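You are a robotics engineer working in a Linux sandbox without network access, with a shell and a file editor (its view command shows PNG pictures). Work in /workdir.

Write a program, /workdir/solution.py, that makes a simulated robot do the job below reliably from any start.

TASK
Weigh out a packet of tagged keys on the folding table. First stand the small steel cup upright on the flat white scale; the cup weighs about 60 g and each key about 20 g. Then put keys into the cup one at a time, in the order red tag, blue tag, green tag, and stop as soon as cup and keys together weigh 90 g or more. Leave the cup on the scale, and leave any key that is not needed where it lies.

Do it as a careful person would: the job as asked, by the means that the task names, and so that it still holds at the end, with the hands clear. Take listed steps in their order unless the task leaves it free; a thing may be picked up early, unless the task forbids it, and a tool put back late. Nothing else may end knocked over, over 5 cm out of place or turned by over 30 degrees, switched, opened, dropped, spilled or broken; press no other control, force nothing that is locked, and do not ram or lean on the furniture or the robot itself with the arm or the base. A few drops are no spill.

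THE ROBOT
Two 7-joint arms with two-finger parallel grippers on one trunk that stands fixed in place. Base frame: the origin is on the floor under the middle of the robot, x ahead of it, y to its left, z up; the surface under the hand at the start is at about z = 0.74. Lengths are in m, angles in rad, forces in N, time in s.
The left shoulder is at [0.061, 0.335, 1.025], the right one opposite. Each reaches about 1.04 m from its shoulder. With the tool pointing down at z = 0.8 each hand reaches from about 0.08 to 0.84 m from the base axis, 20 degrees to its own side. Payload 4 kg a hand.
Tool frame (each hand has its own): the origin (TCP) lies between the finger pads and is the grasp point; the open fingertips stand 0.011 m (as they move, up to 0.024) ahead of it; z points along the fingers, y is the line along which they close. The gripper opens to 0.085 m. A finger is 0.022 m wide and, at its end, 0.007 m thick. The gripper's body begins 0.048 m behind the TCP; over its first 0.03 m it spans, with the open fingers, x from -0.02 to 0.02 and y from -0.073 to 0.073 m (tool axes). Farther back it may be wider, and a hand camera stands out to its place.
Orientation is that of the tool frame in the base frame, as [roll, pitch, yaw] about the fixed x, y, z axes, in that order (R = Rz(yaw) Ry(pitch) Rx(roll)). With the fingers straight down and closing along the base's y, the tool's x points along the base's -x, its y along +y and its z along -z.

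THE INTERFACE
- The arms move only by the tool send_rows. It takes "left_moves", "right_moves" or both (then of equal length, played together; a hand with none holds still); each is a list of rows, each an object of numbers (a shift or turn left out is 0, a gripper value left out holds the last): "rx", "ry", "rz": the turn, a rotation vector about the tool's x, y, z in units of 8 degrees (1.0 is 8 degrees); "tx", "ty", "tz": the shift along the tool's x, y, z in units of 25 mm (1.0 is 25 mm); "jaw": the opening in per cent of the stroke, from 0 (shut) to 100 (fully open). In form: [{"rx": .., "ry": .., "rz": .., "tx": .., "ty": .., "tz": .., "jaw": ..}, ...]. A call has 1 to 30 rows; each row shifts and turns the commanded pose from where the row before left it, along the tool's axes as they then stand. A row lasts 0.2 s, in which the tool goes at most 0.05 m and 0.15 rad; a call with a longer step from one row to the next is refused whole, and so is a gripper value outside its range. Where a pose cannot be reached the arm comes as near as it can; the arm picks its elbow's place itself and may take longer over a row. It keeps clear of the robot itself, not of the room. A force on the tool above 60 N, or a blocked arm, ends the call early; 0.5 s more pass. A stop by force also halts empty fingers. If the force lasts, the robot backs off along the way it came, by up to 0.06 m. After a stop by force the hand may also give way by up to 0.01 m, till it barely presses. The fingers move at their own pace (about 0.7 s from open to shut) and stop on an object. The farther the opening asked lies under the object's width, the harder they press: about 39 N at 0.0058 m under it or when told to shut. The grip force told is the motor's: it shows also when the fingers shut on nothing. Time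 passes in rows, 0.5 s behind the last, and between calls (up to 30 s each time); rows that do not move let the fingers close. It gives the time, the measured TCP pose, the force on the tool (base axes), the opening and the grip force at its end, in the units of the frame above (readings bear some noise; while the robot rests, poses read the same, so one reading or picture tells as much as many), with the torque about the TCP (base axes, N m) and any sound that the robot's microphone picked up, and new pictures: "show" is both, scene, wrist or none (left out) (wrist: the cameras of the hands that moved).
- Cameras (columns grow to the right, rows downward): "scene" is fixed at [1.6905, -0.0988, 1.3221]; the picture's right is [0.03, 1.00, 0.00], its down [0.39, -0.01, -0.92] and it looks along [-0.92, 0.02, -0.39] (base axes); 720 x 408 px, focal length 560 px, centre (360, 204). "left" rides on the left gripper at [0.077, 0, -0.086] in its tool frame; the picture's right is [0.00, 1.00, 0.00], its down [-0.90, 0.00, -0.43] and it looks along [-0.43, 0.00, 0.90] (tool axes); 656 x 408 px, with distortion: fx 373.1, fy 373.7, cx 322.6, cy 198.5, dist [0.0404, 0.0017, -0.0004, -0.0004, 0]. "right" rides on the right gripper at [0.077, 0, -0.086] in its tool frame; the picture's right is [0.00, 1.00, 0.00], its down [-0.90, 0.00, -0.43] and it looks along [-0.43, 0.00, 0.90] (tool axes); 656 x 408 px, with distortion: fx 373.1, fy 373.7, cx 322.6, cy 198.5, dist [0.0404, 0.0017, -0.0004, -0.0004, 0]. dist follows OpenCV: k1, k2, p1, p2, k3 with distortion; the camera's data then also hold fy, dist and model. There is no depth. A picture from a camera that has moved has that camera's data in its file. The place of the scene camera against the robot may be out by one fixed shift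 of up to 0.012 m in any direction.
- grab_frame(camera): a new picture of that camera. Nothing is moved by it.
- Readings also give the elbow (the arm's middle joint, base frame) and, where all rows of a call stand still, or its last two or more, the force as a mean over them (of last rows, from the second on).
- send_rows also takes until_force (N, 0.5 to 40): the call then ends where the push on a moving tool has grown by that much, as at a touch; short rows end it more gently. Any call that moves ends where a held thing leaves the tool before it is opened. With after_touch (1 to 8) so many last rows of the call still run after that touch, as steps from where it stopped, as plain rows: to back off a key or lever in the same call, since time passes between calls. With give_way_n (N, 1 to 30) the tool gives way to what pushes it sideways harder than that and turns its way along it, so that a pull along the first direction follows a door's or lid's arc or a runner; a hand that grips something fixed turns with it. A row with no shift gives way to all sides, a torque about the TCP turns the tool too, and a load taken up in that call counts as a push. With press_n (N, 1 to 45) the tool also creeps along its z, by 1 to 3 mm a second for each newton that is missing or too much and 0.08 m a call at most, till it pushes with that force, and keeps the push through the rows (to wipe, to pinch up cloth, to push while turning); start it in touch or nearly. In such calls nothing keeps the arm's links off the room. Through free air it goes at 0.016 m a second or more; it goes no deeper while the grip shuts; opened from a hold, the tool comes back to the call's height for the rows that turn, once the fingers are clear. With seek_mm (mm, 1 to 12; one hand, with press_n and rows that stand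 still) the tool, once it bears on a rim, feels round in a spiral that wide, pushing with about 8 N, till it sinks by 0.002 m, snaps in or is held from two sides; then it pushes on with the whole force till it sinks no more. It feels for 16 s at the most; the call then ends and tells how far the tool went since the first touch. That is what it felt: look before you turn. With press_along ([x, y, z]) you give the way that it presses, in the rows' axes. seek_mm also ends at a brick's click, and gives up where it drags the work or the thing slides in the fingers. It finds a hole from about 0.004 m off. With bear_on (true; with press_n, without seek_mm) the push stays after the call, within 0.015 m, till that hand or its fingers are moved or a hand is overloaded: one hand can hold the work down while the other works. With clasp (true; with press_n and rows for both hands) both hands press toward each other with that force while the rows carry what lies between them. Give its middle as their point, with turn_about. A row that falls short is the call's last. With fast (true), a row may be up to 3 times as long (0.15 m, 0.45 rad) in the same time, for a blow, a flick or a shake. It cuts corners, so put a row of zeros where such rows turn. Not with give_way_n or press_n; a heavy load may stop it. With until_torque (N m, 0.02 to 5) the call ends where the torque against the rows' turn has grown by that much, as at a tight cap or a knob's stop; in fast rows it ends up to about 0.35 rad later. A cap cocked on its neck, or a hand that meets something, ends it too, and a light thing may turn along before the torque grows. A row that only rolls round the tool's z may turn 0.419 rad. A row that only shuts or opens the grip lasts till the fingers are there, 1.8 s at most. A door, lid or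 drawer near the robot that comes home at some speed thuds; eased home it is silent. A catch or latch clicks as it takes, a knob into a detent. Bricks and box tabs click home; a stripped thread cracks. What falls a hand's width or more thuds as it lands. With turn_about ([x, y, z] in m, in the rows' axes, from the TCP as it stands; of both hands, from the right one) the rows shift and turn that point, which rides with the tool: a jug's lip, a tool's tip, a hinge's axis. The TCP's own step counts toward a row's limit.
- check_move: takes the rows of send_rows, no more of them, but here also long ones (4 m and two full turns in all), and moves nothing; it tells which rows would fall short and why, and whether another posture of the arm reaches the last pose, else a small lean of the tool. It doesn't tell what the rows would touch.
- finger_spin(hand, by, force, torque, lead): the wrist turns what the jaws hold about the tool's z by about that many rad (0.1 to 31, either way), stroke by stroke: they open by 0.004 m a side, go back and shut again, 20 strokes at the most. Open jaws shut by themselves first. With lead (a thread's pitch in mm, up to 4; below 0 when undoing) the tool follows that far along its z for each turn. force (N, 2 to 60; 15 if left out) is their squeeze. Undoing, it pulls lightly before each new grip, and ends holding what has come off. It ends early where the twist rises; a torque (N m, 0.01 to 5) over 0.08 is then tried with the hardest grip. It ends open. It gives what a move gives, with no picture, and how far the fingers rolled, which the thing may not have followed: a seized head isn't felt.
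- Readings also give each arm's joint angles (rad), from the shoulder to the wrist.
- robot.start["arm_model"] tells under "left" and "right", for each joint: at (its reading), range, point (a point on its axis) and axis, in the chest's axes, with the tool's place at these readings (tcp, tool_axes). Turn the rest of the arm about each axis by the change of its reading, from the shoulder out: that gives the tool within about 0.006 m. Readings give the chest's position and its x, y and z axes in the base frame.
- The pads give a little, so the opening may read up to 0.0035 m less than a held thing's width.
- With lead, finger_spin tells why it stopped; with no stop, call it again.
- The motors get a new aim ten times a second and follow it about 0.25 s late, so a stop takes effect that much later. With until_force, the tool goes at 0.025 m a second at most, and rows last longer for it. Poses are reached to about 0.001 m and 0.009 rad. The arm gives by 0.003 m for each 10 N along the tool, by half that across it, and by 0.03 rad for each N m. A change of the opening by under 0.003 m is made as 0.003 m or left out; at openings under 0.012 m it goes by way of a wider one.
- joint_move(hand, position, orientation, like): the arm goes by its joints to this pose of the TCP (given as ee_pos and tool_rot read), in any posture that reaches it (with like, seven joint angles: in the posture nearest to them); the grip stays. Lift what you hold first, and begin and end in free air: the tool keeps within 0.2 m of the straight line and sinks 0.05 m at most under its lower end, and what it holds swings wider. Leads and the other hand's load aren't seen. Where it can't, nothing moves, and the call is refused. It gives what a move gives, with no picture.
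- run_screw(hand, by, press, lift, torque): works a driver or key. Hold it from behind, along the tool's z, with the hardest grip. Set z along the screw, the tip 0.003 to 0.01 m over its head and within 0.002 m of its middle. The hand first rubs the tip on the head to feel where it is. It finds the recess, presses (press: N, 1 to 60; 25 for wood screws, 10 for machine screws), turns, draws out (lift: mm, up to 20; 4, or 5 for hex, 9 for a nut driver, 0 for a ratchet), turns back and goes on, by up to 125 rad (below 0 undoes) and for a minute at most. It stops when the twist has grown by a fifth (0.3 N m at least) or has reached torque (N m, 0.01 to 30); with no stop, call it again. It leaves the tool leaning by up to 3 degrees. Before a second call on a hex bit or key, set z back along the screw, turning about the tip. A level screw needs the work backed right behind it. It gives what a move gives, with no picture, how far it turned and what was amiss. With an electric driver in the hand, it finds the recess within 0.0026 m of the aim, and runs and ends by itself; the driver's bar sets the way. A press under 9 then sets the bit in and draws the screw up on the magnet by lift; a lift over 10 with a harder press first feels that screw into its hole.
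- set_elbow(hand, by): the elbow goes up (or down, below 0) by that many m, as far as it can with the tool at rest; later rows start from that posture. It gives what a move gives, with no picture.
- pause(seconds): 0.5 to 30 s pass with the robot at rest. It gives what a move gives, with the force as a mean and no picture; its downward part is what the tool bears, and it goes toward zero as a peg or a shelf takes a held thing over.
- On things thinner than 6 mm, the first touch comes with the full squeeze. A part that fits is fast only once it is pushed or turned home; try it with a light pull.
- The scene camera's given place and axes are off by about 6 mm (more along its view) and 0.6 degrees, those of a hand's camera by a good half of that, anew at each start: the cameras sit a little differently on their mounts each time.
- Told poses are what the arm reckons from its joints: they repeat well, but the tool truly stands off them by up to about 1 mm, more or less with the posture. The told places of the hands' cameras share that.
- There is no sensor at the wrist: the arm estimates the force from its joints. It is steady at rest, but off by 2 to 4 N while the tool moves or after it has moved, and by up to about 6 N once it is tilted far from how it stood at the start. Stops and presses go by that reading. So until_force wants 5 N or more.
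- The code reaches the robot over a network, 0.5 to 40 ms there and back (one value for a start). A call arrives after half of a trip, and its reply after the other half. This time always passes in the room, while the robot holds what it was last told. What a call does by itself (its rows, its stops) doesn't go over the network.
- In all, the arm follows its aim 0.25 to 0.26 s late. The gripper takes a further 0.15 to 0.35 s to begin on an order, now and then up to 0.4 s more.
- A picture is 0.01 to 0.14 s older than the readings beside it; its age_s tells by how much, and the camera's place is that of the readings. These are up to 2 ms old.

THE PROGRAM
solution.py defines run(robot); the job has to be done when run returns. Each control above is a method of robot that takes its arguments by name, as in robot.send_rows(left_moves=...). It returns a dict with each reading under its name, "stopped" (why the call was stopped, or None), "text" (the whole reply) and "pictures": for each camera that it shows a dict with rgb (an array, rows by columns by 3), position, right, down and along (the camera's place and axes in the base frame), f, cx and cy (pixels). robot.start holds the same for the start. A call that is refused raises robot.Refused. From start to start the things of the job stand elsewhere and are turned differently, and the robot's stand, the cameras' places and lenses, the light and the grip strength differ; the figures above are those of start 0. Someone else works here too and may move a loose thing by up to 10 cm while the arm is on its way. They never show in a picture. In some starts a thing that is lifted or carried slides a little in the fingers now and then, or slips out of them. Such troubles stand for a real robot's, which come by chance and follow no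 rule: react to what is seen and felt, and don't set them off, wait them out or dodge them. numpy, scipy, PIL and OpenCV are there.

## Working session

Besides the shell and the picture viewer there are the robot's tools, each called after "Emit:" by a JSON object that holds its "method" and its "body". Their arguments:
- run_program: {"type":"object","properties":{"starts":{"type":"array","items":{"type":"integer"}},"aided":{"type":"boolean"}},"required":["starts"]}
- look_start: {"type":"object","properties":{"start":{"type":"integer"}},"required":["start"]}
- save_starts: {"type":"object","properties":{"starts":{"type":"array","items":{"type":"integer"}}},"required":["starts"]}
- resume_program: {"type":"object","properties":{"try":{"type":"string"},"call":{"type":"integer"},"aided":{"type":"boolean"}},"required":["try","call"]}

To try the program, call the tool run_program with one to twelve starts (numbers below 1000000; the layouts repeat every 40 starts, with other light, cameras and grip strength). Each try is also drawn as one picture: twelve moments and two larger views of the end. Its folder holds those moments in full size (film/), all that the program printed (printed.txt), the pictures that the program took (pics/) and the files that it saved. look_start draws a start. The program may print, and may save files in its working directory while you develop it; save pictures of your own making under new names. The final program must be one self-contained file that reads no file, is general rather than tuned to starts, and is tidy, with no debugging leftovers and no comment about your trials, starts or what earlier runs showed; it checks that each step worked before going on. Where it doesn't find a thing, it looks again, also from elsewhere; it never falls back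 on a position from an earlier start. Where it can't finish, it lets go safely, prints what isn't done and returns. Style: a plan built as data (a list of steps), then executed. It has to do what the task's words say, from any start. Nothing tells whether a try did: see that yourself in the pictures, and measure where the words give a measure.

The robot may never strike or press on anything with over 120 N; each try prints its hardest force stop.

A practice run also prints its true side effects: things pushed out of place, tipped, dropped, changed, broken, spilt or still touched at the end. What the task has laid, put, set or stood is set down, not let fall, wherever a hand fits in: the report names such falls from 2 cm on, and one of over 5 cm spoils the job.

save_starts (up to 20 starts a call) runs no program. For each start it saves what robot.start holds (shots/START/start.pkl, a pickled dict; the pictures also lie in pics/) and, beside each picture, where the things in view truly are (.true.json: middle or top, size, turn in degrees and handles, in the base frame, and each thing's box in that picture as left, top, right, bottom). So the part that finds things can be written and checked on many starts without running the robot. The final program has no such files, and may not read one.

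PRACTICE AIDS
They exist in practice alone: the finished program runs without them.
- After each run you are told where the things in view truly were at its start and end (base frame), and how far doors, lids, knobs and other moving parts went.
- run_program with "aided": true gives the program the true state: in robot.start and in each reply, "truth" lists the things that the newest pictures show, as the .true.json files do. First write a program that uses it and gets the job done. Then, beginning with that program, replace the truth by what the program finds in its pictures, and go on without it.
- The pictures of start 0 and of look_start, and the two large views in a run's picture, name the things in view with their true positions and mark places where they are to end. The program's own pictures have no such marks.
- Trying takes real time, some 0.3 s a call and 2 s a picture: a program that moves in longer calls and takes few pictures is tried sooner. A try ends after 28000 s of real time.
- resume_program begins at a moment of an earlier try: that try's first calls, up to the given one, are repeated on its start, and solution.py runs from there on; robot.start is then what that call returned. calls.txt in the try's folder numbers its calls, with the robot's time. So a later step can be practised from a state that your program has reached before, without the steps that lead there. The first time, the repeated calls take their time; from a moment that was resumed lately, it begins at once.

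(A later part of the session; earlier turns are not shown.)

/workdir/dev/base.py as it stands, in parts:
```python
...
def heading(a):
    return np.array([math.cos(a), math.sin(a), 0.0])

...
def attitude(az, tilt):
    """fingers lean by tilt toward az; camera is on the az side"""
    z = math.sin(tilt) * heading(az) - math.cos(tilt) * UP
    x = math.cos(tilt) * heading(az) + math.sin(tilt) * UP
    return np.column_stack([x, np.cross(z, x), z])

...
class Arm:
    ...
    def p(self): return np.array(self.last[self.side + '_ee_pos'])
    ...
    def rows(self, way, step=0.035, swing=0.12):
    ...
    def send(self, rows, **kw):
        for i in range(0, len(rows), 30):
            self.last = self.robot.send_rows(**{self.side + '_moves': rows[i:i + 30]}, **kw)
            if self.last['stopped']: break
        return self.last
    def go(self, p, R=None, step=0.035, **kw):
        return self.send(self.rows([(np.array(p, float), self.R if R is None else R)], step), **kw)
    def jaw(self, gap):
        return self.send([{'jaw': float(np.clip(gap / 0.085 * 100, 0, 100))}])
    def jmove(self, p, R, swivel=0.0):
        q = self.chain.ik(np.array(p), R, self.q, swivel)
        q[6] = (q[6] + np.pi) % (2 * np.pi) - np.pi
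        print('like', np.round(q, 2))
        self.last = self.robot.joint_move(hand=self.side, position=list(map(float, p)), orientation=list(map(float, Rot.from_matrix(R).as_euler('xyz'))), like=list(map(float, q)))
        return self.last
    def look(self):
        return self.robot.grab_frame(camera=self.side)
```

```bash
cd /workdir && ls runs/003_start2 runs/003_start2/pics runs/003_start2/film; cat runs/003_start2/calls.txt | cut -c1-200; grep -v '^left_\|^right_\|^chest\|^time' runs/003_start2/printed.txt | cut -c1-600 | head -30; cat runs/003_start2/pics/*003*.json | head -c 1500
```

```text
runs/003_start2:
calls.txt
film
film.png
pics
printed.txt
solution.py

runs/003_start2/film:
00_0s.png
01_8s.png
02_22s.png
03_22s.png
04_23s.png
05_25s.png
06_30s.png
07_37s.png
08_37s.png
09_37s.png
10_39s.png
11_43s.png

runs/003_start2/pics:
000_left.json
000_left.png
000_right.json
000_right.png
000_scene.json
000_scene.png
003_left.json
003_left.png
007_right.json
007_right.png
009_right.json
009_right.png
010_scene.json
010_scene.png
012_right.json
012_right.png
014_right.json
014_right.png
015_scene.json
015_scene.png
017_right.json
017_right.png
019_right.json
019_right.png
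022_right.json
022_right.png
025_right.json
025_right.png
028_right.json
028_right.png
031_right.json
031_right.png
032_scene.json
032_scene.png
034_right.json
034_right.png
035_scene.json
035_scene.png
037_right.json
037_right.png
039_right.json
039_right.png
041_right.json
041_right.png
1 8.0 s joint_move
2 8.0 s grab_frame
3 9.9 s send_rows
4 21.6 s joint_move
5 21.6 s grab_frame
6 22.8 s send_rows
7 22.8 s grab_frame
8 22.9 s grab_frame
9 23.8 s send_rows
10 23.8 s grab_frame
11 25.1 s send_rows
12 25.1 s grab_frame
13 25.1 s grab_frame
14 26.4 s send_rows
15 26.4 s grab_frame
16 27.5 s send_rows
17 27.6 s grab_frame
18 30.2 s send_rows
19 30.2 s grab_frame
20 31.9 s send_rows
21 33.0 s send_rows
22 33.0 s grab_frame
23 34.1 s send_rows
24 35.2 s send_rows
25 35.2 s grab_frame
26 36.9 s send_rows
27 36.9 s grab_frame
28 36.9 s grab_frame
29 39.2 s send_rows
30 39.2 s grab_frame
31 39.2 s grab_frame
32 40.3 s send_rows
33 40.3 s grab_frame
34 41.6 s send_rows
35 41.6 s grab_frame
36 43.0 s send_rows
37 43.0 s grab_frame
<class 'list'> [{'name': 'steel cup', 'centre': [0.8, -0.3, 0.787], 'size': [0.074, 0.072, 0.078], 'yaw': -90.0, 'tilt': 0, 'foot_top_z': [0.748, 0.826]}, {'name': 'packing scale pan', 'top': [0.838, -0.07, 0.758], 'size': [0.146, 0.14], 'yaw': -90.0}]
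like [ 0.08  0.35  0.03  1.57 -0.01  1.21 -0.06]
park 8.0 None [0.5001 0.3    1.0003] [ 0.094  0.354  0.042  1.574 -0.017  1.213 -0.049] 0.0852 [1.6 0.5 1.3] [0.2062, 0.3217, 1.419]
dict_keys(['stopped', 'text', 'taken', 'truth', 'pictures']) taken
a 9.9 None [ 0.5001 -0.0999  1.1003] [ 0.012  0.604 -0.972  1.082  0.494  1.676  2.304] 0.0852 [0.4 0.2 0. ] [0.2952, -0.335, 1.374]
like [ 0.38  0.61  0.02  1.5   0.95  0.72 -1.52]
b 21.6 None [ 0.7264 -0.2576  0.9909] [ 0.401  0.607  0.061  1.497  0.92   0.71  -1.508] 0.0852 [1.  0.4 3.2] [0.2841, -0.2409, 1.37]
c 22.8 None [ 0.7263 -0.2573  0.8902] [ 0.478  0.754  0.192  1.613  1.114  0.508 -1.824] 0.0852 [1.1 0.3 2.4] [0.3191, -0.2019, 1.3311]
[ 0.00021531 -0.00027359  0.00065281]
d 23.8 None [ 0.7642 -0.2793  0.8494] [ 0.419  0.876  0.206  1.508  1.115  0.457 -1.81 ] 0.0852 [0.3 0.7 3.6] [0.358, -0.203, 1.293]
e 25.1 None [ 0.7999 -0.3003  0.8058] [ 0.365  1.     0.218  1.395  1.117  0.407 -1.798] 0.0852 [2.3 0.9 3.4] [0.393, -0.2089, 1.2509]
f 26.4 None [ 0.7994 -0.3     0.8055] [ 0.375  1.002  0.234  1.403  1.127  0.398 -1.817] 0.0716 [ 1.9 -1.6  3.6] [0.392, -0.2049, 1.2499]
right joints allow a turn about the tool's z of: [2.967, -4.887]
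g 27.5 None [ 0.7996 -0.3001  0.8758] [ 0.307  0.878  0.112  1.374  1.018  0.522 -1.599] 0.0716 [3.9 0.1 2.3] [0.3709, -0.2371, 1.2929]
h 30.2 None [ 0.8375 -0.0693  0.878 ] [ 0.244  0.972 -0.274  1.201  1.089  0.36  -1.054] 0.0716 [ 2.  -0.7  0.3] [0.3981, -0.2521, 1.2632]
h2 31.9 None [ 0.8389 -0.0704  0.8247] [ 0.307  1.038 -0.136  1.215  1.141  0.246 -1.189] 0.0716 [1.  0.  0.9] [0.4071, -0.2258, 1.2392]
i 33.0 None [ 0.8383 -0.0698  0.8156] [ 0.335  1.047 -0.08   1.223  1.157  0.209 -1.241] 0.0716 [0.8 0.1 4.9] [0.4059, -0.2149, 1.2351]
right joints allow a turn about the tool's z of: [3.84, -4.363]
j 34.1 None [ 0.8376 -0.0699  0.8117] [ 0.346  1.052 -0.061  1.227  1.162  0.195 -1.258] 0.0852 [1.2 1.8 0.6] [0.4051, -0.2111, 1.2339]
k 35.2 None [ 0.7681 -0.0829  0.8818] [ 0.408  0.81   0.017  1.506  1.194  0.154 -1.356] 0.0852 [ 1.5  0.6 -0.9] [0.3419, -0.214, 1.3151]
k 36.9 None [ 0.719  -0.0831  0.8814] [ 0.728  0.77   0.457  1.693  1.169 -0.079 -1.538] 0.0852 [0.5 0.1 0.8] [0.284, -0.1381, 1.325]
l 39.2 None [ 0.647  -0.0893  0.841 ] [ 0.192  0.775 -0.41   1.597  0.853  0.524 -0.946] 0.0852 [1.3 1.1 0.2] [0.348, -0.2799, 1.3271]
l 40.3 None [ 0.5875 -0.0898  0.8399] [ 0.286  0.672 -0.312  1.796  0.908  0.414 -1.108] 0.0852 [1.2 0.6 1.9] [0.3109, -0.262, 1.355]
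{"position": [0.5772, 0.3004, 1.087], "right": [0.0011, -1.0, 0.0039], "down": [-0.9035, 0.0006, 0.4288], "along": [-0.4288, -0.0041, -0.9034], "f": 373.1, "cx": 322.6, "cy": 198.5, "fy": 373.7, "dist": [0.0404, 0.0017, -0.0004, -0.0004, 0], "model": "radial", "age_s": 0.042}
```

View /workdir/runs/003_start2/film.png

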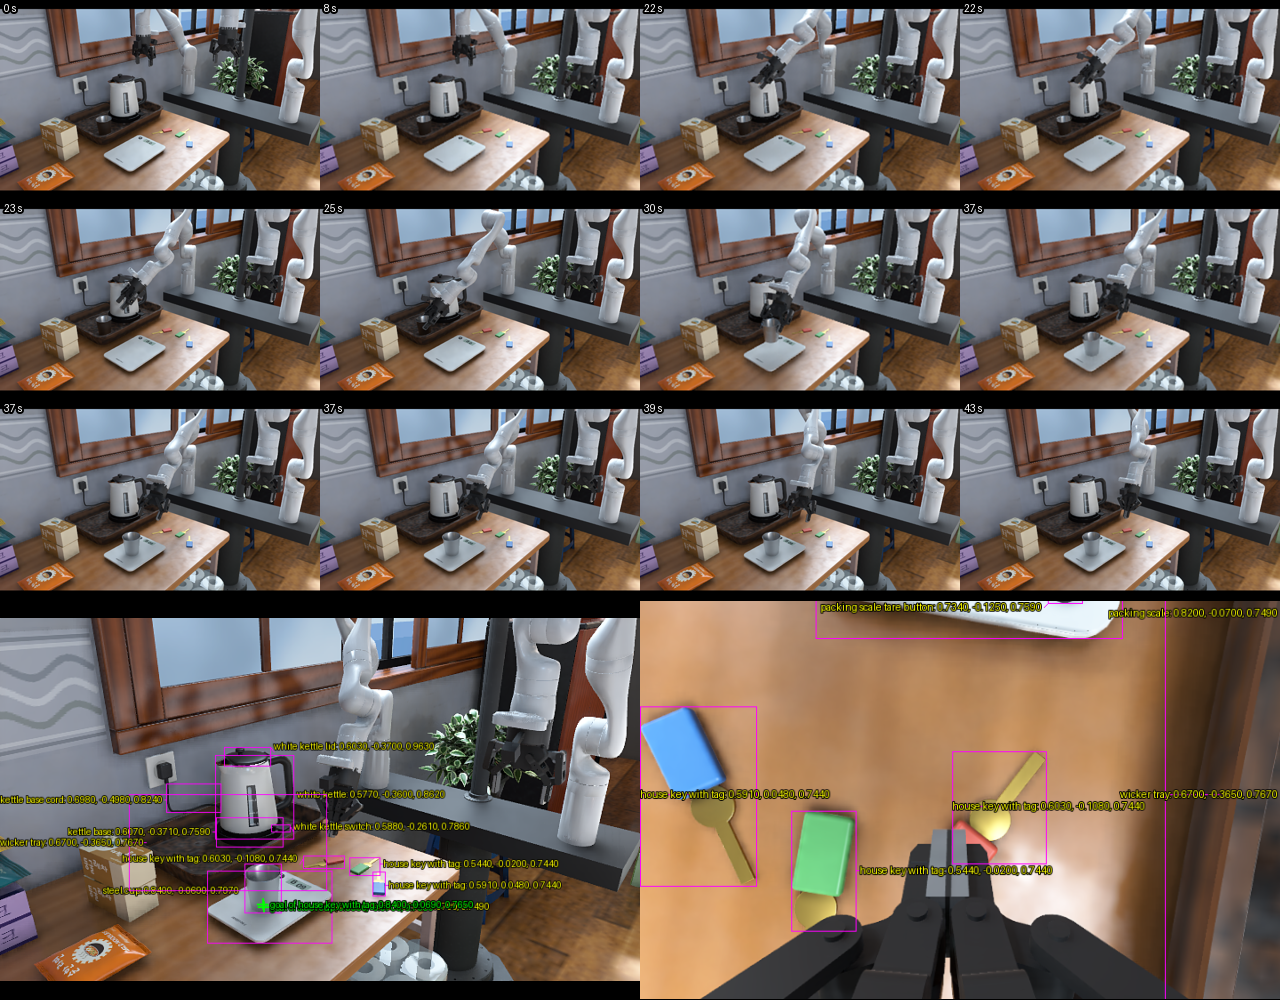

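```bash
cd /workdir && cat > dev/mont.py <<'E'
import sys,cv2,numpy as np,glob,os
out=sys.argv[1]; cols=int(sys.argv[2]); w=int(sys.argv[3]); files=sys.argv[4:]
ims=[]
for f in files:
    im=cv2.imread(f); im=cv2.resize(im,(w,int(w*408/656)),interpolation=cv2.INTER_AREA)
    cv2.putText(im,os.path.basename(f)[:-4],(5,18),0,0.6,(0,255,255),2); ims.append(im)
while len(ims)%cols: ims.append(np.zeros_like(ims[0]))
cv2.imwrite(out,np.vstack([np.hstack(ims[i:i+cols]) for i in range(0,len(ims),cols)]))
E
P=runs/003_start2/pics; python3 dev/mont.py view/a.jpg 3 656 $P/007_right.png $P/009_right.png $P/012_right.png $P/014_right.png $P/017_right.png $P/022_right.png $P/025_right.png $P/028_right.png $P/031_right.png $P/034_right.png $P/039_right.png $P/032_scene.png
```

```text
(no output)
```

View /workdir/view/a.jpg

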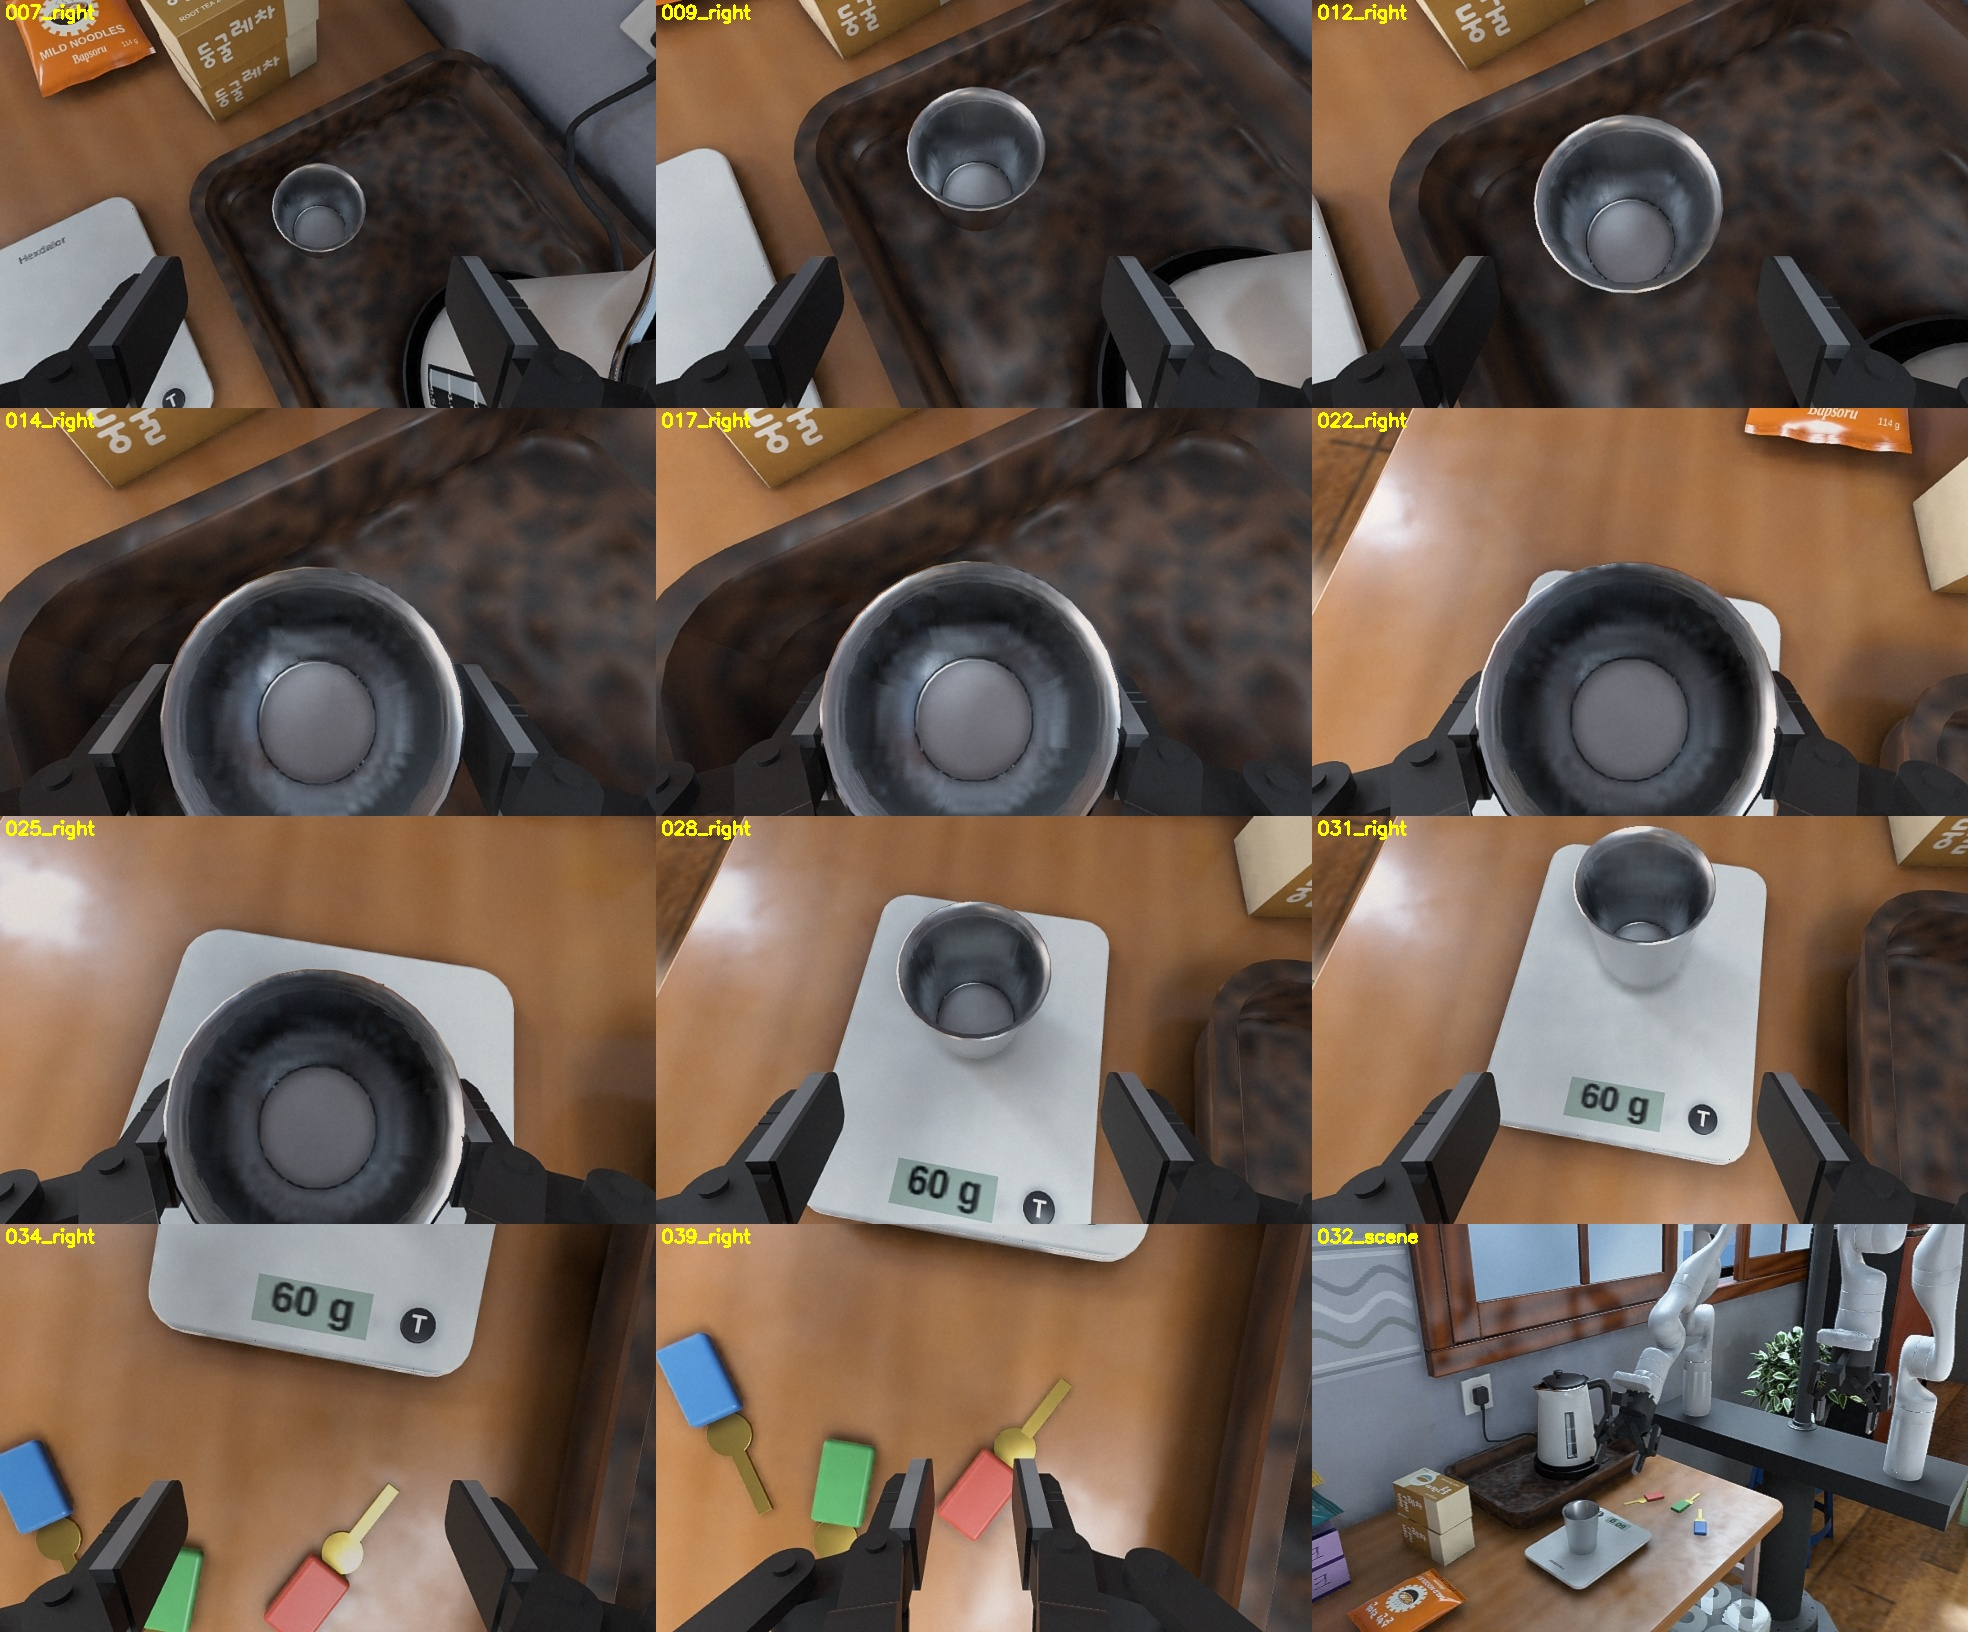

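```bash
cd /workdir && cat > dev/x2.py <<'E'
def run(robot):
    L, Rr = Arm(robot, 'left'), Arm(robot, 'right')
    T = robot.start['truth']
    pan = np.array([t for t in T if t['name'] == 'packing scale pan'][0]['top'])
    def rep(a, tag):
        print(tag, a.last['time'], a.last['stopped'], a.p, a.gap, a.force, a.last[a.side + '_elbow'])
    L.jmove([0.4, 0.35, 1.05], attitude(0, 0))
    Rr.last = L.last
    Rr.go([0.48, -0.2, 1.15])
    R = attitude(0, math.radians(25.5))
    Rr.jmove([0.58, -0.25, 1.14], R); Rr.look()
    Rr.go([0.58, -0.21, 1.14], R); Rr.look()
    Rr.go([0.72, -0.21, 1.12], R); Rr.look()
    Rr.go([0.72, -0.17, 1.12], R); Rr.look()
    Rr.go([0.62, -0.04, 1.10], R); Rr.look()
    Rr.go([0.62, 0.0, 1.10], R); Rr.look()
    R = attitude(0, 0)
    x, y = pan[0] - 0.40, pan[1] - 0.03
    Rr.go([x, y, 1.0], R); Rr.go([x, y, 0.78], R)
    for g in (0.085, 0.06, 0.045, 0.036, 0.028, 0.0):
        Rr.jaw(g)
        Rr.send(Rr.rows([(np.array([x, y, 0.74]), R)], step=0.002), until_force=6); rep(Rr, f'touch {g}')
        Rr.last = robot.pause(seconds=1); rep(Rr, ' rest')
        Rr.go([x, y, 0.775], R); rep(Rr, ' up')
    Rr.go([x, y + 0.03, 0.9], R)
    R = attitude(math.radians(10), math.radians(45))
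    Rr.go(pan + [0.03, -0.03, 0.06], R)
    L.last = Rr.last
    RL = attitude(math.radians(-70), math.radians(55))
    cam = pan + [-0.1, 0.0, 0] + 0.2 * (np.array([-0.15, 0.45, 0.88]))
    L.jmove(cam - RL @ [0.077, 0, -0.086] + [0, 0.0, 0.03], RL); L.look(); robot.grab_frame(camera='scene')
    Rr.last = L.last
    Rr.send(Rr.rows([(pan + [0.03, -0.03, 0.01], R)], step=0.002), until_force=5); rep(Rr, 'pan'); L.look()
    for i in range(12):
        Rr.send([{'tx': -0.0003 / 0.025 * 0.7, 'tz': 0.0003 / 0.025 * 0.7}]); Rr.last = robot.pause(seconds=2); rep(Rr, 'pan'); L.look()
    Rr.go(Rr.p + [0, 0, 0.05])
E
cat dev/base.py dev/x2.py > solution.py
```

```text
(no output)
```

Emit:
{"method": "run_program", "body": {"starts": [0], "aided": true}}

```text
start 0: the program ran to its end; ended at 120 s after 84 calls; force stops 0; side effects: none; picture: runs/004_start0/film.png
truly, at the start (base frame, m): steel cup middle [0.8, -0.25, 0.787], turned -90.0 degrees; packing scale pan top [0.838, -0.02, 0.758], turned -90.0 degrees; house key with tag middle [0.644, -0.012, 0.744], turned 14.0 degrees; house key with tag middle [0.736, 0.128, 0.744], turned 40.0 degrees; white kettle lid middle [0.603, -0.32, 0.963], turned to -0.0 degrees (shut 0.0, open 82.0); white kettle middle [0.577, -0.31, 0.862], turned 160.0 degrees; white kettle switch middle [0.588, -0.211, 0.786], turned to 0.0 degrees (shut 0.0, open 14.0); house key with tag middle [0.544, 0.03, 0.744], turned -90.0 degrees; kettle base middle [0.607, -0.321, 0.759], turned 160.0 degrees; wicker tray middle [0.67, -0.315, 0.767], turned -90.0 degrees; packing scale tare button middle [0.734, -0.075, 0.759], slid to -0.0 (shut 0.0, open 0.002)
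truly, at the end (base frame, m): steel cup middle [0.8, -0.25, 0.787], turned -90.0 degrees; packing scale pan top [0.838, -0.02, 0.758], turned -90.0 degrees; house key with tag middle [0.644, -0.012, 0.744], turned 14.0 degrees; house key with tag middle [0.736, 0.128, 0.744], turned 40.0 degrees; packing scale middle [0.82, -0.02, 0.749], turned -90.0 degrees; packing scale tare button middle [0.734, -0.075, 0.759], slid to -0.0 (shut 0.0, open 0.002); house key with tag middle [0.544, 0.03, 0.744], turned -90.0 degrees; root tea box middle [1.008, -0.28, 0.837], turned -83.0 degrees; root tea box middle [1.011, -0.278, 0.772], turned -83.0 degrees; white kettle switch middle [0.588, -0.211, 0.786], turned to 0.0 degrees (shut 0.0, open 14.0); mild noodle pack middle [1.148, -0.132, 0.758], turned -91.0 degrees; wicker tray middle [0.67, -0.315, 0.767], turned -90.0 degrees; white kettle middle [0.577, -0.31, 0.862], turned 160.0 degrees; kettle base middle [0.607, -0.321, 0.759], turned 160.0 degrees; white kettle lid middle [0.603, -0.32, 0.963], turned to -0.0 degrees (shut 0.0, open 82.0); kettle base cord middle [0.698, -0.448, 0.824]
truly, parts that move: white kettle lid turns from 0 (shut) to 82 (open) degrees: -0 at the start, -0 to -0 on the way, -0 at the end; white kettle switch turns from 0 (shut) to 14 (open) degrees: 0 at the start, 0 to 0 on the way, 0 at the end; packing scale tare button slides from 0 (shut) to 2 (open) mm: -0 at the start, -0 to -0 on the way, -0 at the end
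 commanded pose now lies on the row's line, as far along as the tool got [ 0.4374 -0.0507  0.763 ] 0.0364 [ 1.  -0.5  0.2] [0.299, -0.1679, 1.331]
 rest 51.6 None [ 0.4375 -0.0506  0.7631] 0.0364 [ 1.  -0.4 -0.2] [0.299, -0.1679, 1.331]
 up 52.3 None [ 0.4383 -0.0501  0.7747] 0.0364 [ 0.1  0.6 -2. ] [0.2951, -0.173, 1.3359]
touch 0.028 55.6 stopped in row 8 (right hand): the force on the tool changed by as much as was asked; the commanded pose now lies on the row's line, as far along as the tool got [ 0.4384 -0.0497  0.7639] 0.028 [0.2 0.7 0.5] [0.2998, -0.166, 1.3291]
 rest 57.1 None [ 0.4384 -0.0497  0.7639] 0.028 [0.2 1.  0.2] [0.2998, -0.166, 1.3291]
 up 57.8 None [ 0.4377 -0.0507  0.7745] 0.0283 [-0.3  1.  -3.1] [0.2941, -0.174, 1.3369]
touch 0.0 61.3 stopped in row 8 (right hand): the force on the tool changed by as much as was asked; the commanded pose now lies on the row's line, as far along as the tool got [ 0.4377 -0.0503  0.764 ] 0.0 [-0.3  0.6  0.6] [0.299, -0.167, 1.3311]
 rest 62.8 None [ 0.4377 -0.0502  0.764 ] 0.0 [-0.2  0.8  0.1] [0.2979, -0.1671, 1.3308]
 up 63.5 None [ 0.4375 -0.05    0.7751] 0.0 [ 0.   0.1 -2.3] [0.295, -0.1722, 1.336]
like [ 0.09  0.99  0.02  1.38 -1.38  0.88  2.16]
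pan 79.9 stopped in row 22 (right hand): the force on the tool changed by as much as was asked; the commanded pose now lies on the row's line, as far along as the tool got [ 0.8684 -0.0497  0.7827] 0.0 [-1.6  1.  -0.5] [0.4109, -0.1629, 1.187]
pan 83.2 None [ 0.8686 -0.0499  0.7827] 0.0 [-1.6  1.  -1.2] [0.4109, -0.164, 1.1869]
pan 86.5 None [ 0.868  -0.05    0.7827] 0.0 [-1.   0.6  1. ] [0.4099, -0.163, 1.1879]
pan 89.8 None [ 0.868  -0.05    0.7827] 0.0 [-1.1  0.5  1.1] [0.4099, -0.163, 1.1879]
pan 93.1 None [ 0.868  -0.05    0.7827] 0.0 [-1.   0.6  1.2] [0.4099, -0.163, 1.1879]
pan 96.3 None [ 0.868  -0.05    0.7826] 0.0 [-1.7  0.4  2.1] [0.4099, -0.163, 1.1879]
pan 99.6 None [ 0.868  -0.05    0.7826] 0.0 [-1.7  0.4  2.3] [0.4099, -0.163, 1.1879]
pan 102.9 None [ 0.868  -0.05    0.7826] 0.0 [-1.7  0.7  2.1] [0.4099, -0.163, 1.1879]
pan 106.2 None [ 0.868  -0.0499  0.7826] 0.0 [-1.7  0.5  2.2] [0.41, -0.1631, 1.1872]
pan 109.5 None [ 0.868  -0.0499  0.7826] 0.0 [-2.4  0.3  3.2] [0.41, -0.1631, 1.1872]
pan 112.7 None [ 0.868  -0.0499  0.7826] 0.0 [-2.4  0.4  3.1] [0.41, -0.1631, 1.1872]
pan 116.0 None [ 0.868  -0.0499  0.7826] 0.0 [-2.4  0.3  3.2] [0.41, -0.1631, 1.1872]
pan 119.3 None [ 0.868  -0.0499  0.7826] 0.0 [-2.3  0.4  3.2] [0.41, -0.1631, 1.1872]
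```

```bash
cd /workdir; grep -A1 touch runs/004_start0/printed.txt | grep rest; ls runs/004_start0/pics/*.png | xargs -n1 basename | tr '\n' ' '; P=runs/004_start0/pics; python3 dev/mont.py view/a.jpg 3 560 $(ls $P/*_right.png | tail -6) $(ls $P/*_left.png | sed -n '2p;4p;6p;9p;12p') $(ls $P/*_scene.png | tail -1)
```

```text
 rest 33.7 None [ 0.4388 -0.05    0.7509] 0.0851 [-0.8  0.7  0.4] [0.3061, -0.162, 1.3222]
 rest 39.9 None [ 0.4375 -0.0495  0.759 ] 0.0605 [-1.  -0.1  0.8] [0.302, -0.1661, 1.3272]
 rest 45.8 None [ 0.4382 -0.0499  0.7619] 0.0451 [-0.5  1.   0.4] [0.2998, -0.1648, 1.3281]
 rest 51.6 None [ 0.4375 -0.0506  0.7631] 0.0364 [ 1.  -0.4 -0.2] [0.299, -0.1679, 1.331]
 rest 57.1 None [ 0.4384 -0.0497  0.7639] 0.028 [0.2 1.  0.2] [0.2998, -0.166, 1.3291]
 rest 62.8 None [ 0.4377 -0.0502  0.764 ] 0.0 [-0.2  0.8  0.1] [0.2979, -0.1671, 1.3308]
000_left.png 000_right.png 000_scene.png 006_right.png 008_right.png 010_right.png 012_right.png 015_right.png 017_right.png 056_left.png 057_scene.png 059_left.png 063_left.png 067_left.png 070_left.png 074_left.png 077_left.png 081_left.png 084_left.png 088_left.png 091_left.png 095_left.png 098_left.png 102_left.png 
```

View /workdir/view/a.jpg

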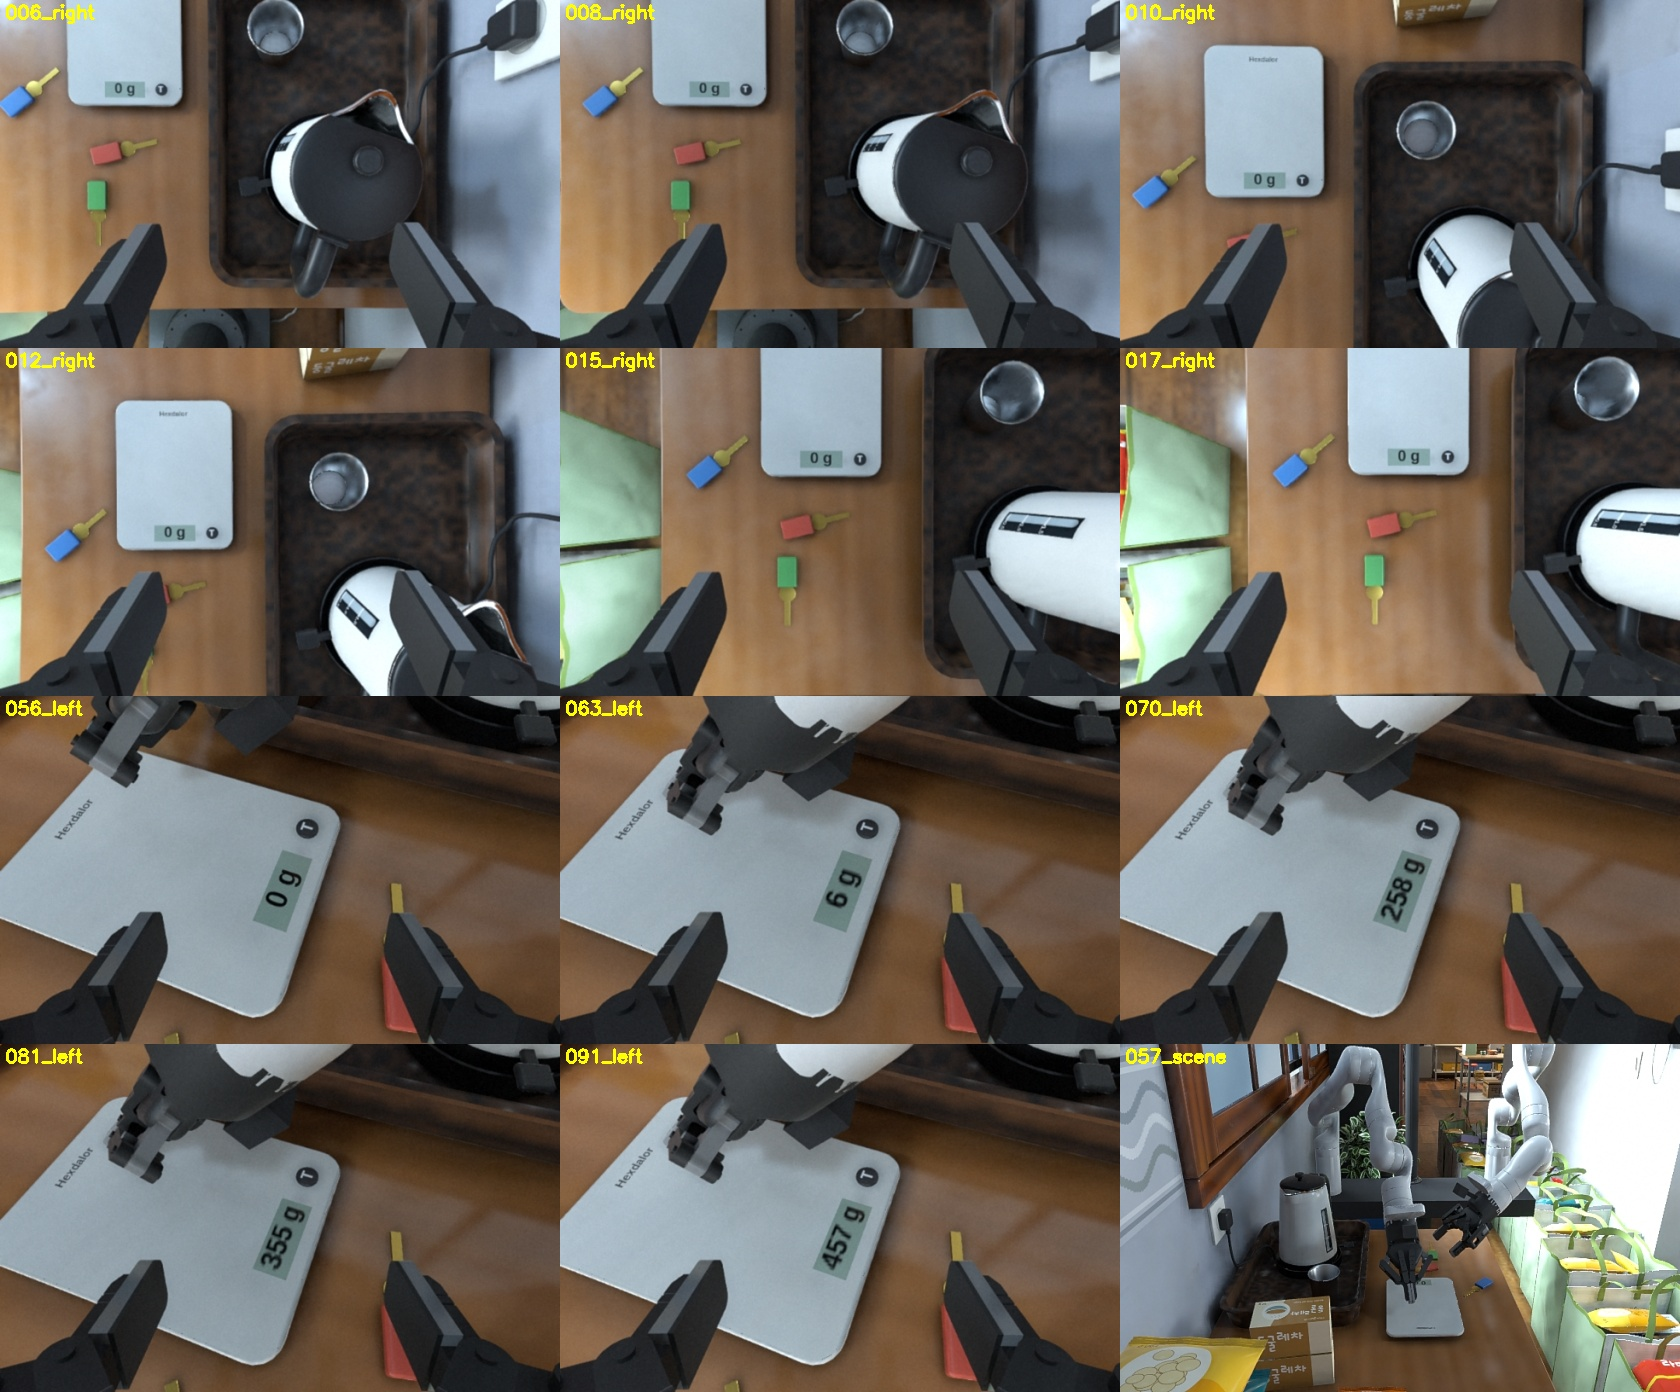

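```bash
cd /workdir && cat > dev/vis0.py <<'E'
import json, pickle, glob
from base import *
class View:
    def __init__(self, pic):
        self.K = np.array([[pic['f'], 0, pic['cx']], [0, pic.get('fy', pic['f']), pic['cy']], [0, 0, 1.0]])
        self.rgb = np.ascontiguousarray(pic['rgb'], np.uint8)
        if 'dist' in pic:
            self.rgb = cv2.undistort(self.rgb, self.K, np.array(pic['dist'], float))
        self.p = np.array(pic['position'], float)
        self.R = Rot.from_matrix(np.column_stack([pic['right'], pic['down'], pic['along']])).as_matrix()
    def pixel(self, P):
        c = (np.asarray(P) - self.p) @ self.R @ self.K.T
        return c[..., :2] / np.maximum(c[..., 2:], 1e-3)
    def ray(self, uv):
        uv = np.asarray(uv, float)
        return np.concatenate([uv, np.ones_like(uv[..., :1])], -1) @ np.linalg.inv(self.K).T @ self.R.T
    def on_level(self, uv, z):
        d = self.ray(uv)
        return self.p + d * ((z - self.p[2]) / d[..., 2:])
    def sample(self, P, image=None):
        uv = self.pixel(P).astype(np.float32)
        return cv2.remap(self.rgb if image is None else image, uv[..., 0], uv[..., 1], cv2.INTER_LINEAR)
def load(f):
    d = json.load(open(f[:-4] + '.json')); d['rgb'] = cv2.imread(f)[:, :, ::-1]
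    return d
def grid(c, yaw, w, h, res):
    u = (np.arange(round(w / res)) - round(w / res) / 2 + 0.5) * res
    v = (np.arange(round(h / res)) - round(h / res) / 2 + 0.5) * res
    return np.asarray(c) - u[None, :, None] * heading(yaw + np.pi / 2) - v[:, None, None] * heading(yaw)
E
cat > dev/t2.py <<'E'
import sys; sys.path.insert(0,'dev')
from vis0 import *
import time
fs=sorted(glob.glob('runs/004_start0/pics/*_right.png'))[1:]
def stereo(a,b):
    # b stands to the left of a in the picture
    base=(a.p-b.p)@b.R[:,0]
    H=b.K@b.R.T@a.R@np.linalg.inv(a.K)
    ia=cv2.warpPerspective(a.rgb,H,a.rgb.shape[1::-1])
    n=112
    pad=lambda im: cv2.copyMakeBorder(im,0,0,n,0,cv2.BORDER_CONSTANT)
    m=cv2.StereoSGBM_create(16,n-16,7,P1=8*3*49,P2=32*3*49,disp12MaxDiff=1,uniquenessRatio=15,speckleWindowSize=150,speckleRange=1,mode=cv2.STEREO_SGBM_MODE_HH4)
    d=m.compute(pad(b.rgb),pad(ia))[:,n:]/16
    g=cv2.cvtColor(b.rgb,cv2.COLOR_RGB2GRAY).astype(np.float32)
    tex=cv2.blur(np.abs(cv2.Sobel(cv2.GaussianBlur(g,(0,0),1),cv2.CV_32F,1,0)),(5,5))/8
    ok=(d>16)&(tex>1.0)
    v,u=np.nonzero(ok)
    P=b.p+b.ray(np.c_[u,v])*(b.K[0,0]*base/d[v,u])[:,None]
    z=np.zeros(d.shape); z[v,u]=P[:,2]
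    return P,z
outs=[];Ps=[]
for i in range(0,6,2):
    t=time.time();a,b=View(load(fs[i])),View(load(fs[i+1])); P,z=stereo(a,b); Ps.append(P);print(time.time()-t)
    im=cv2.applyColorMap(np.clip((z-0.70)/0.35*255,0,255).astype(np.uint8),cv2.COLORMAP_TURBO); im[z==0]=0
    outs.append(im)
P=np.vstack(Ps); H=np.zeros((102,164))
i=((1.2-P[:,0])/0.008).astype(int); j=((0.5-P[:,1])/0.008).astype(int); k=(i>=0)&(i<102)&(j>=0)&(j<164)
np.maximum.at(H,(i[k],j[k]),P[k,2])
im=cv2.applyColorMap(np.clip((H-0.70)/0.35*255,0,255).astype(np.uint8),cv2.COLORMAP_TURBO); im[H==0]=0
outs.append(cv2.resize(im,(656,408),interpolation=0))
cv2.imwrite('view/a.png',np.vstack([np.hstack(outs[:2]),np.hstack(outs[2:])]))
E
python3 dev/t2.py
```

```text
0.1667790412902832
0.13134527206420898
0.11634993553161621
```

View /workdir/view/a.png

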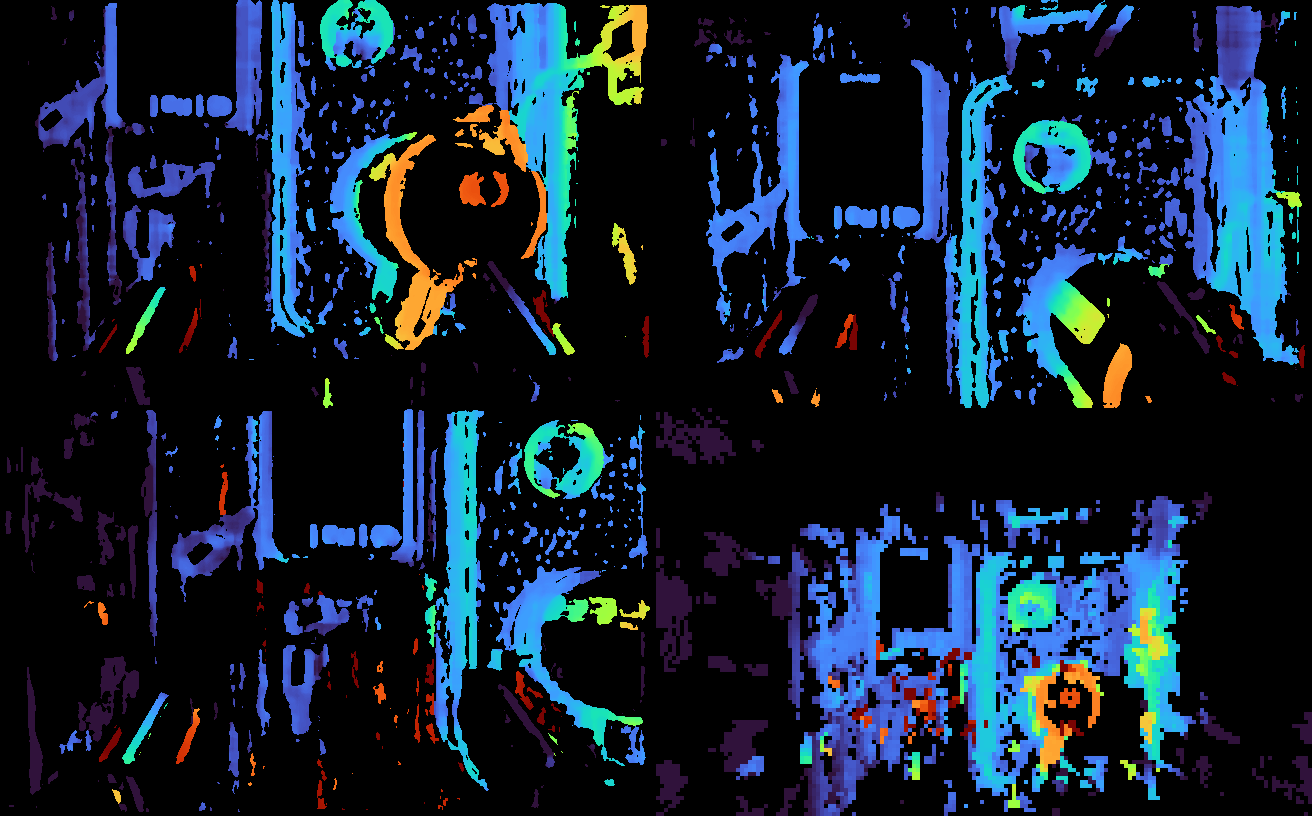

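```bash
cd /workdir && cat > dev/t3.py <<'E'
import sys; sys.path.insert(0,'dev')
from vis0 import *
outs=[]
for s,c in [(0,'left'),(0,'right'),(5,'left'),(8,'left'),(3,'left'),(11,'left')]:
    d=pickle.load(open(f'shots/{s}/start.pkl','rb')); v=View(d['pictures'][c])
    R=Rot.from_euler('xyz',d[c+'_tool_rot']).as_matrix(); p=np.array(d[c+'_ee_pos'])
    print(np.round((v.p-p)@R,4),np.round(R.T@v.R,3).tolist())
    im=cv2.resize(((v.rgb/255)**0.6*255).astype(np.uint8),None,fx=2,fy=2,interpolation=cv2.INTER_CUBIC)
    for sg in(1,-1):
        for x,y,z in [(0.011,0.0425,0.011),(-0.011,0.0425,0.011),(0.011,0.0495,0.011),(0.011,0.0425,-0.0265),(0.011,0.0495,-0.0265),(-0.011,0.0425,-0.0265)]:
            uv=v.pixel(p+R@[x,sg*y,z]); cv2.circle(im,tuple(int(round(a*2+0.5)) for a in uv),2,(255,0,0),-1)
    outs.append(np.hstack([im[480:816,120:440],im[480:816,850:1170]]))
cv2.imwrite('view/a.png',np.vstack([np.hstack(outs[i:i+2]) for i in (0,2,4)])[:,:,::-1])
E
python3 dev/t3.py
```

```text
[ 0.0769  0.0002 -0.0866] [[0.001, -0.902, -0.431], [1.0, 0.002, -0.001], [0.001, -0.431, 0.902]]
[ 0.0765 -0.0007 -0.0859] [[0.001, -0.902, -0.431], [1.0, 0.001, 0.0], [0.0, -0.431, 0.902]]
[ 0.0771  0.     -0.0866] [[0.002, -0.902, -0.431], [1.0, 0.002, 0.0], [0.0, -0.431, 0.902]]
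[ 0.0761 -0.0001 -0.0851] [[-0.001, -0.903, -0.429], [1.0, -0.001, -0.001], [0.001, -0.429, 0.903]]
[ 0.0772 -0.0002 -0.0867] [[0.001, -0.903, -0.429], [1.0, 0.001, 0.0], [0.0, -0.429, 0.903]]
[ 0.0768  0.0001 -0.0865] [[-0.001, -0.902, -0.431], [1.0, -0.0, -0.0], [0.0, -0.431, 0.902]]
```

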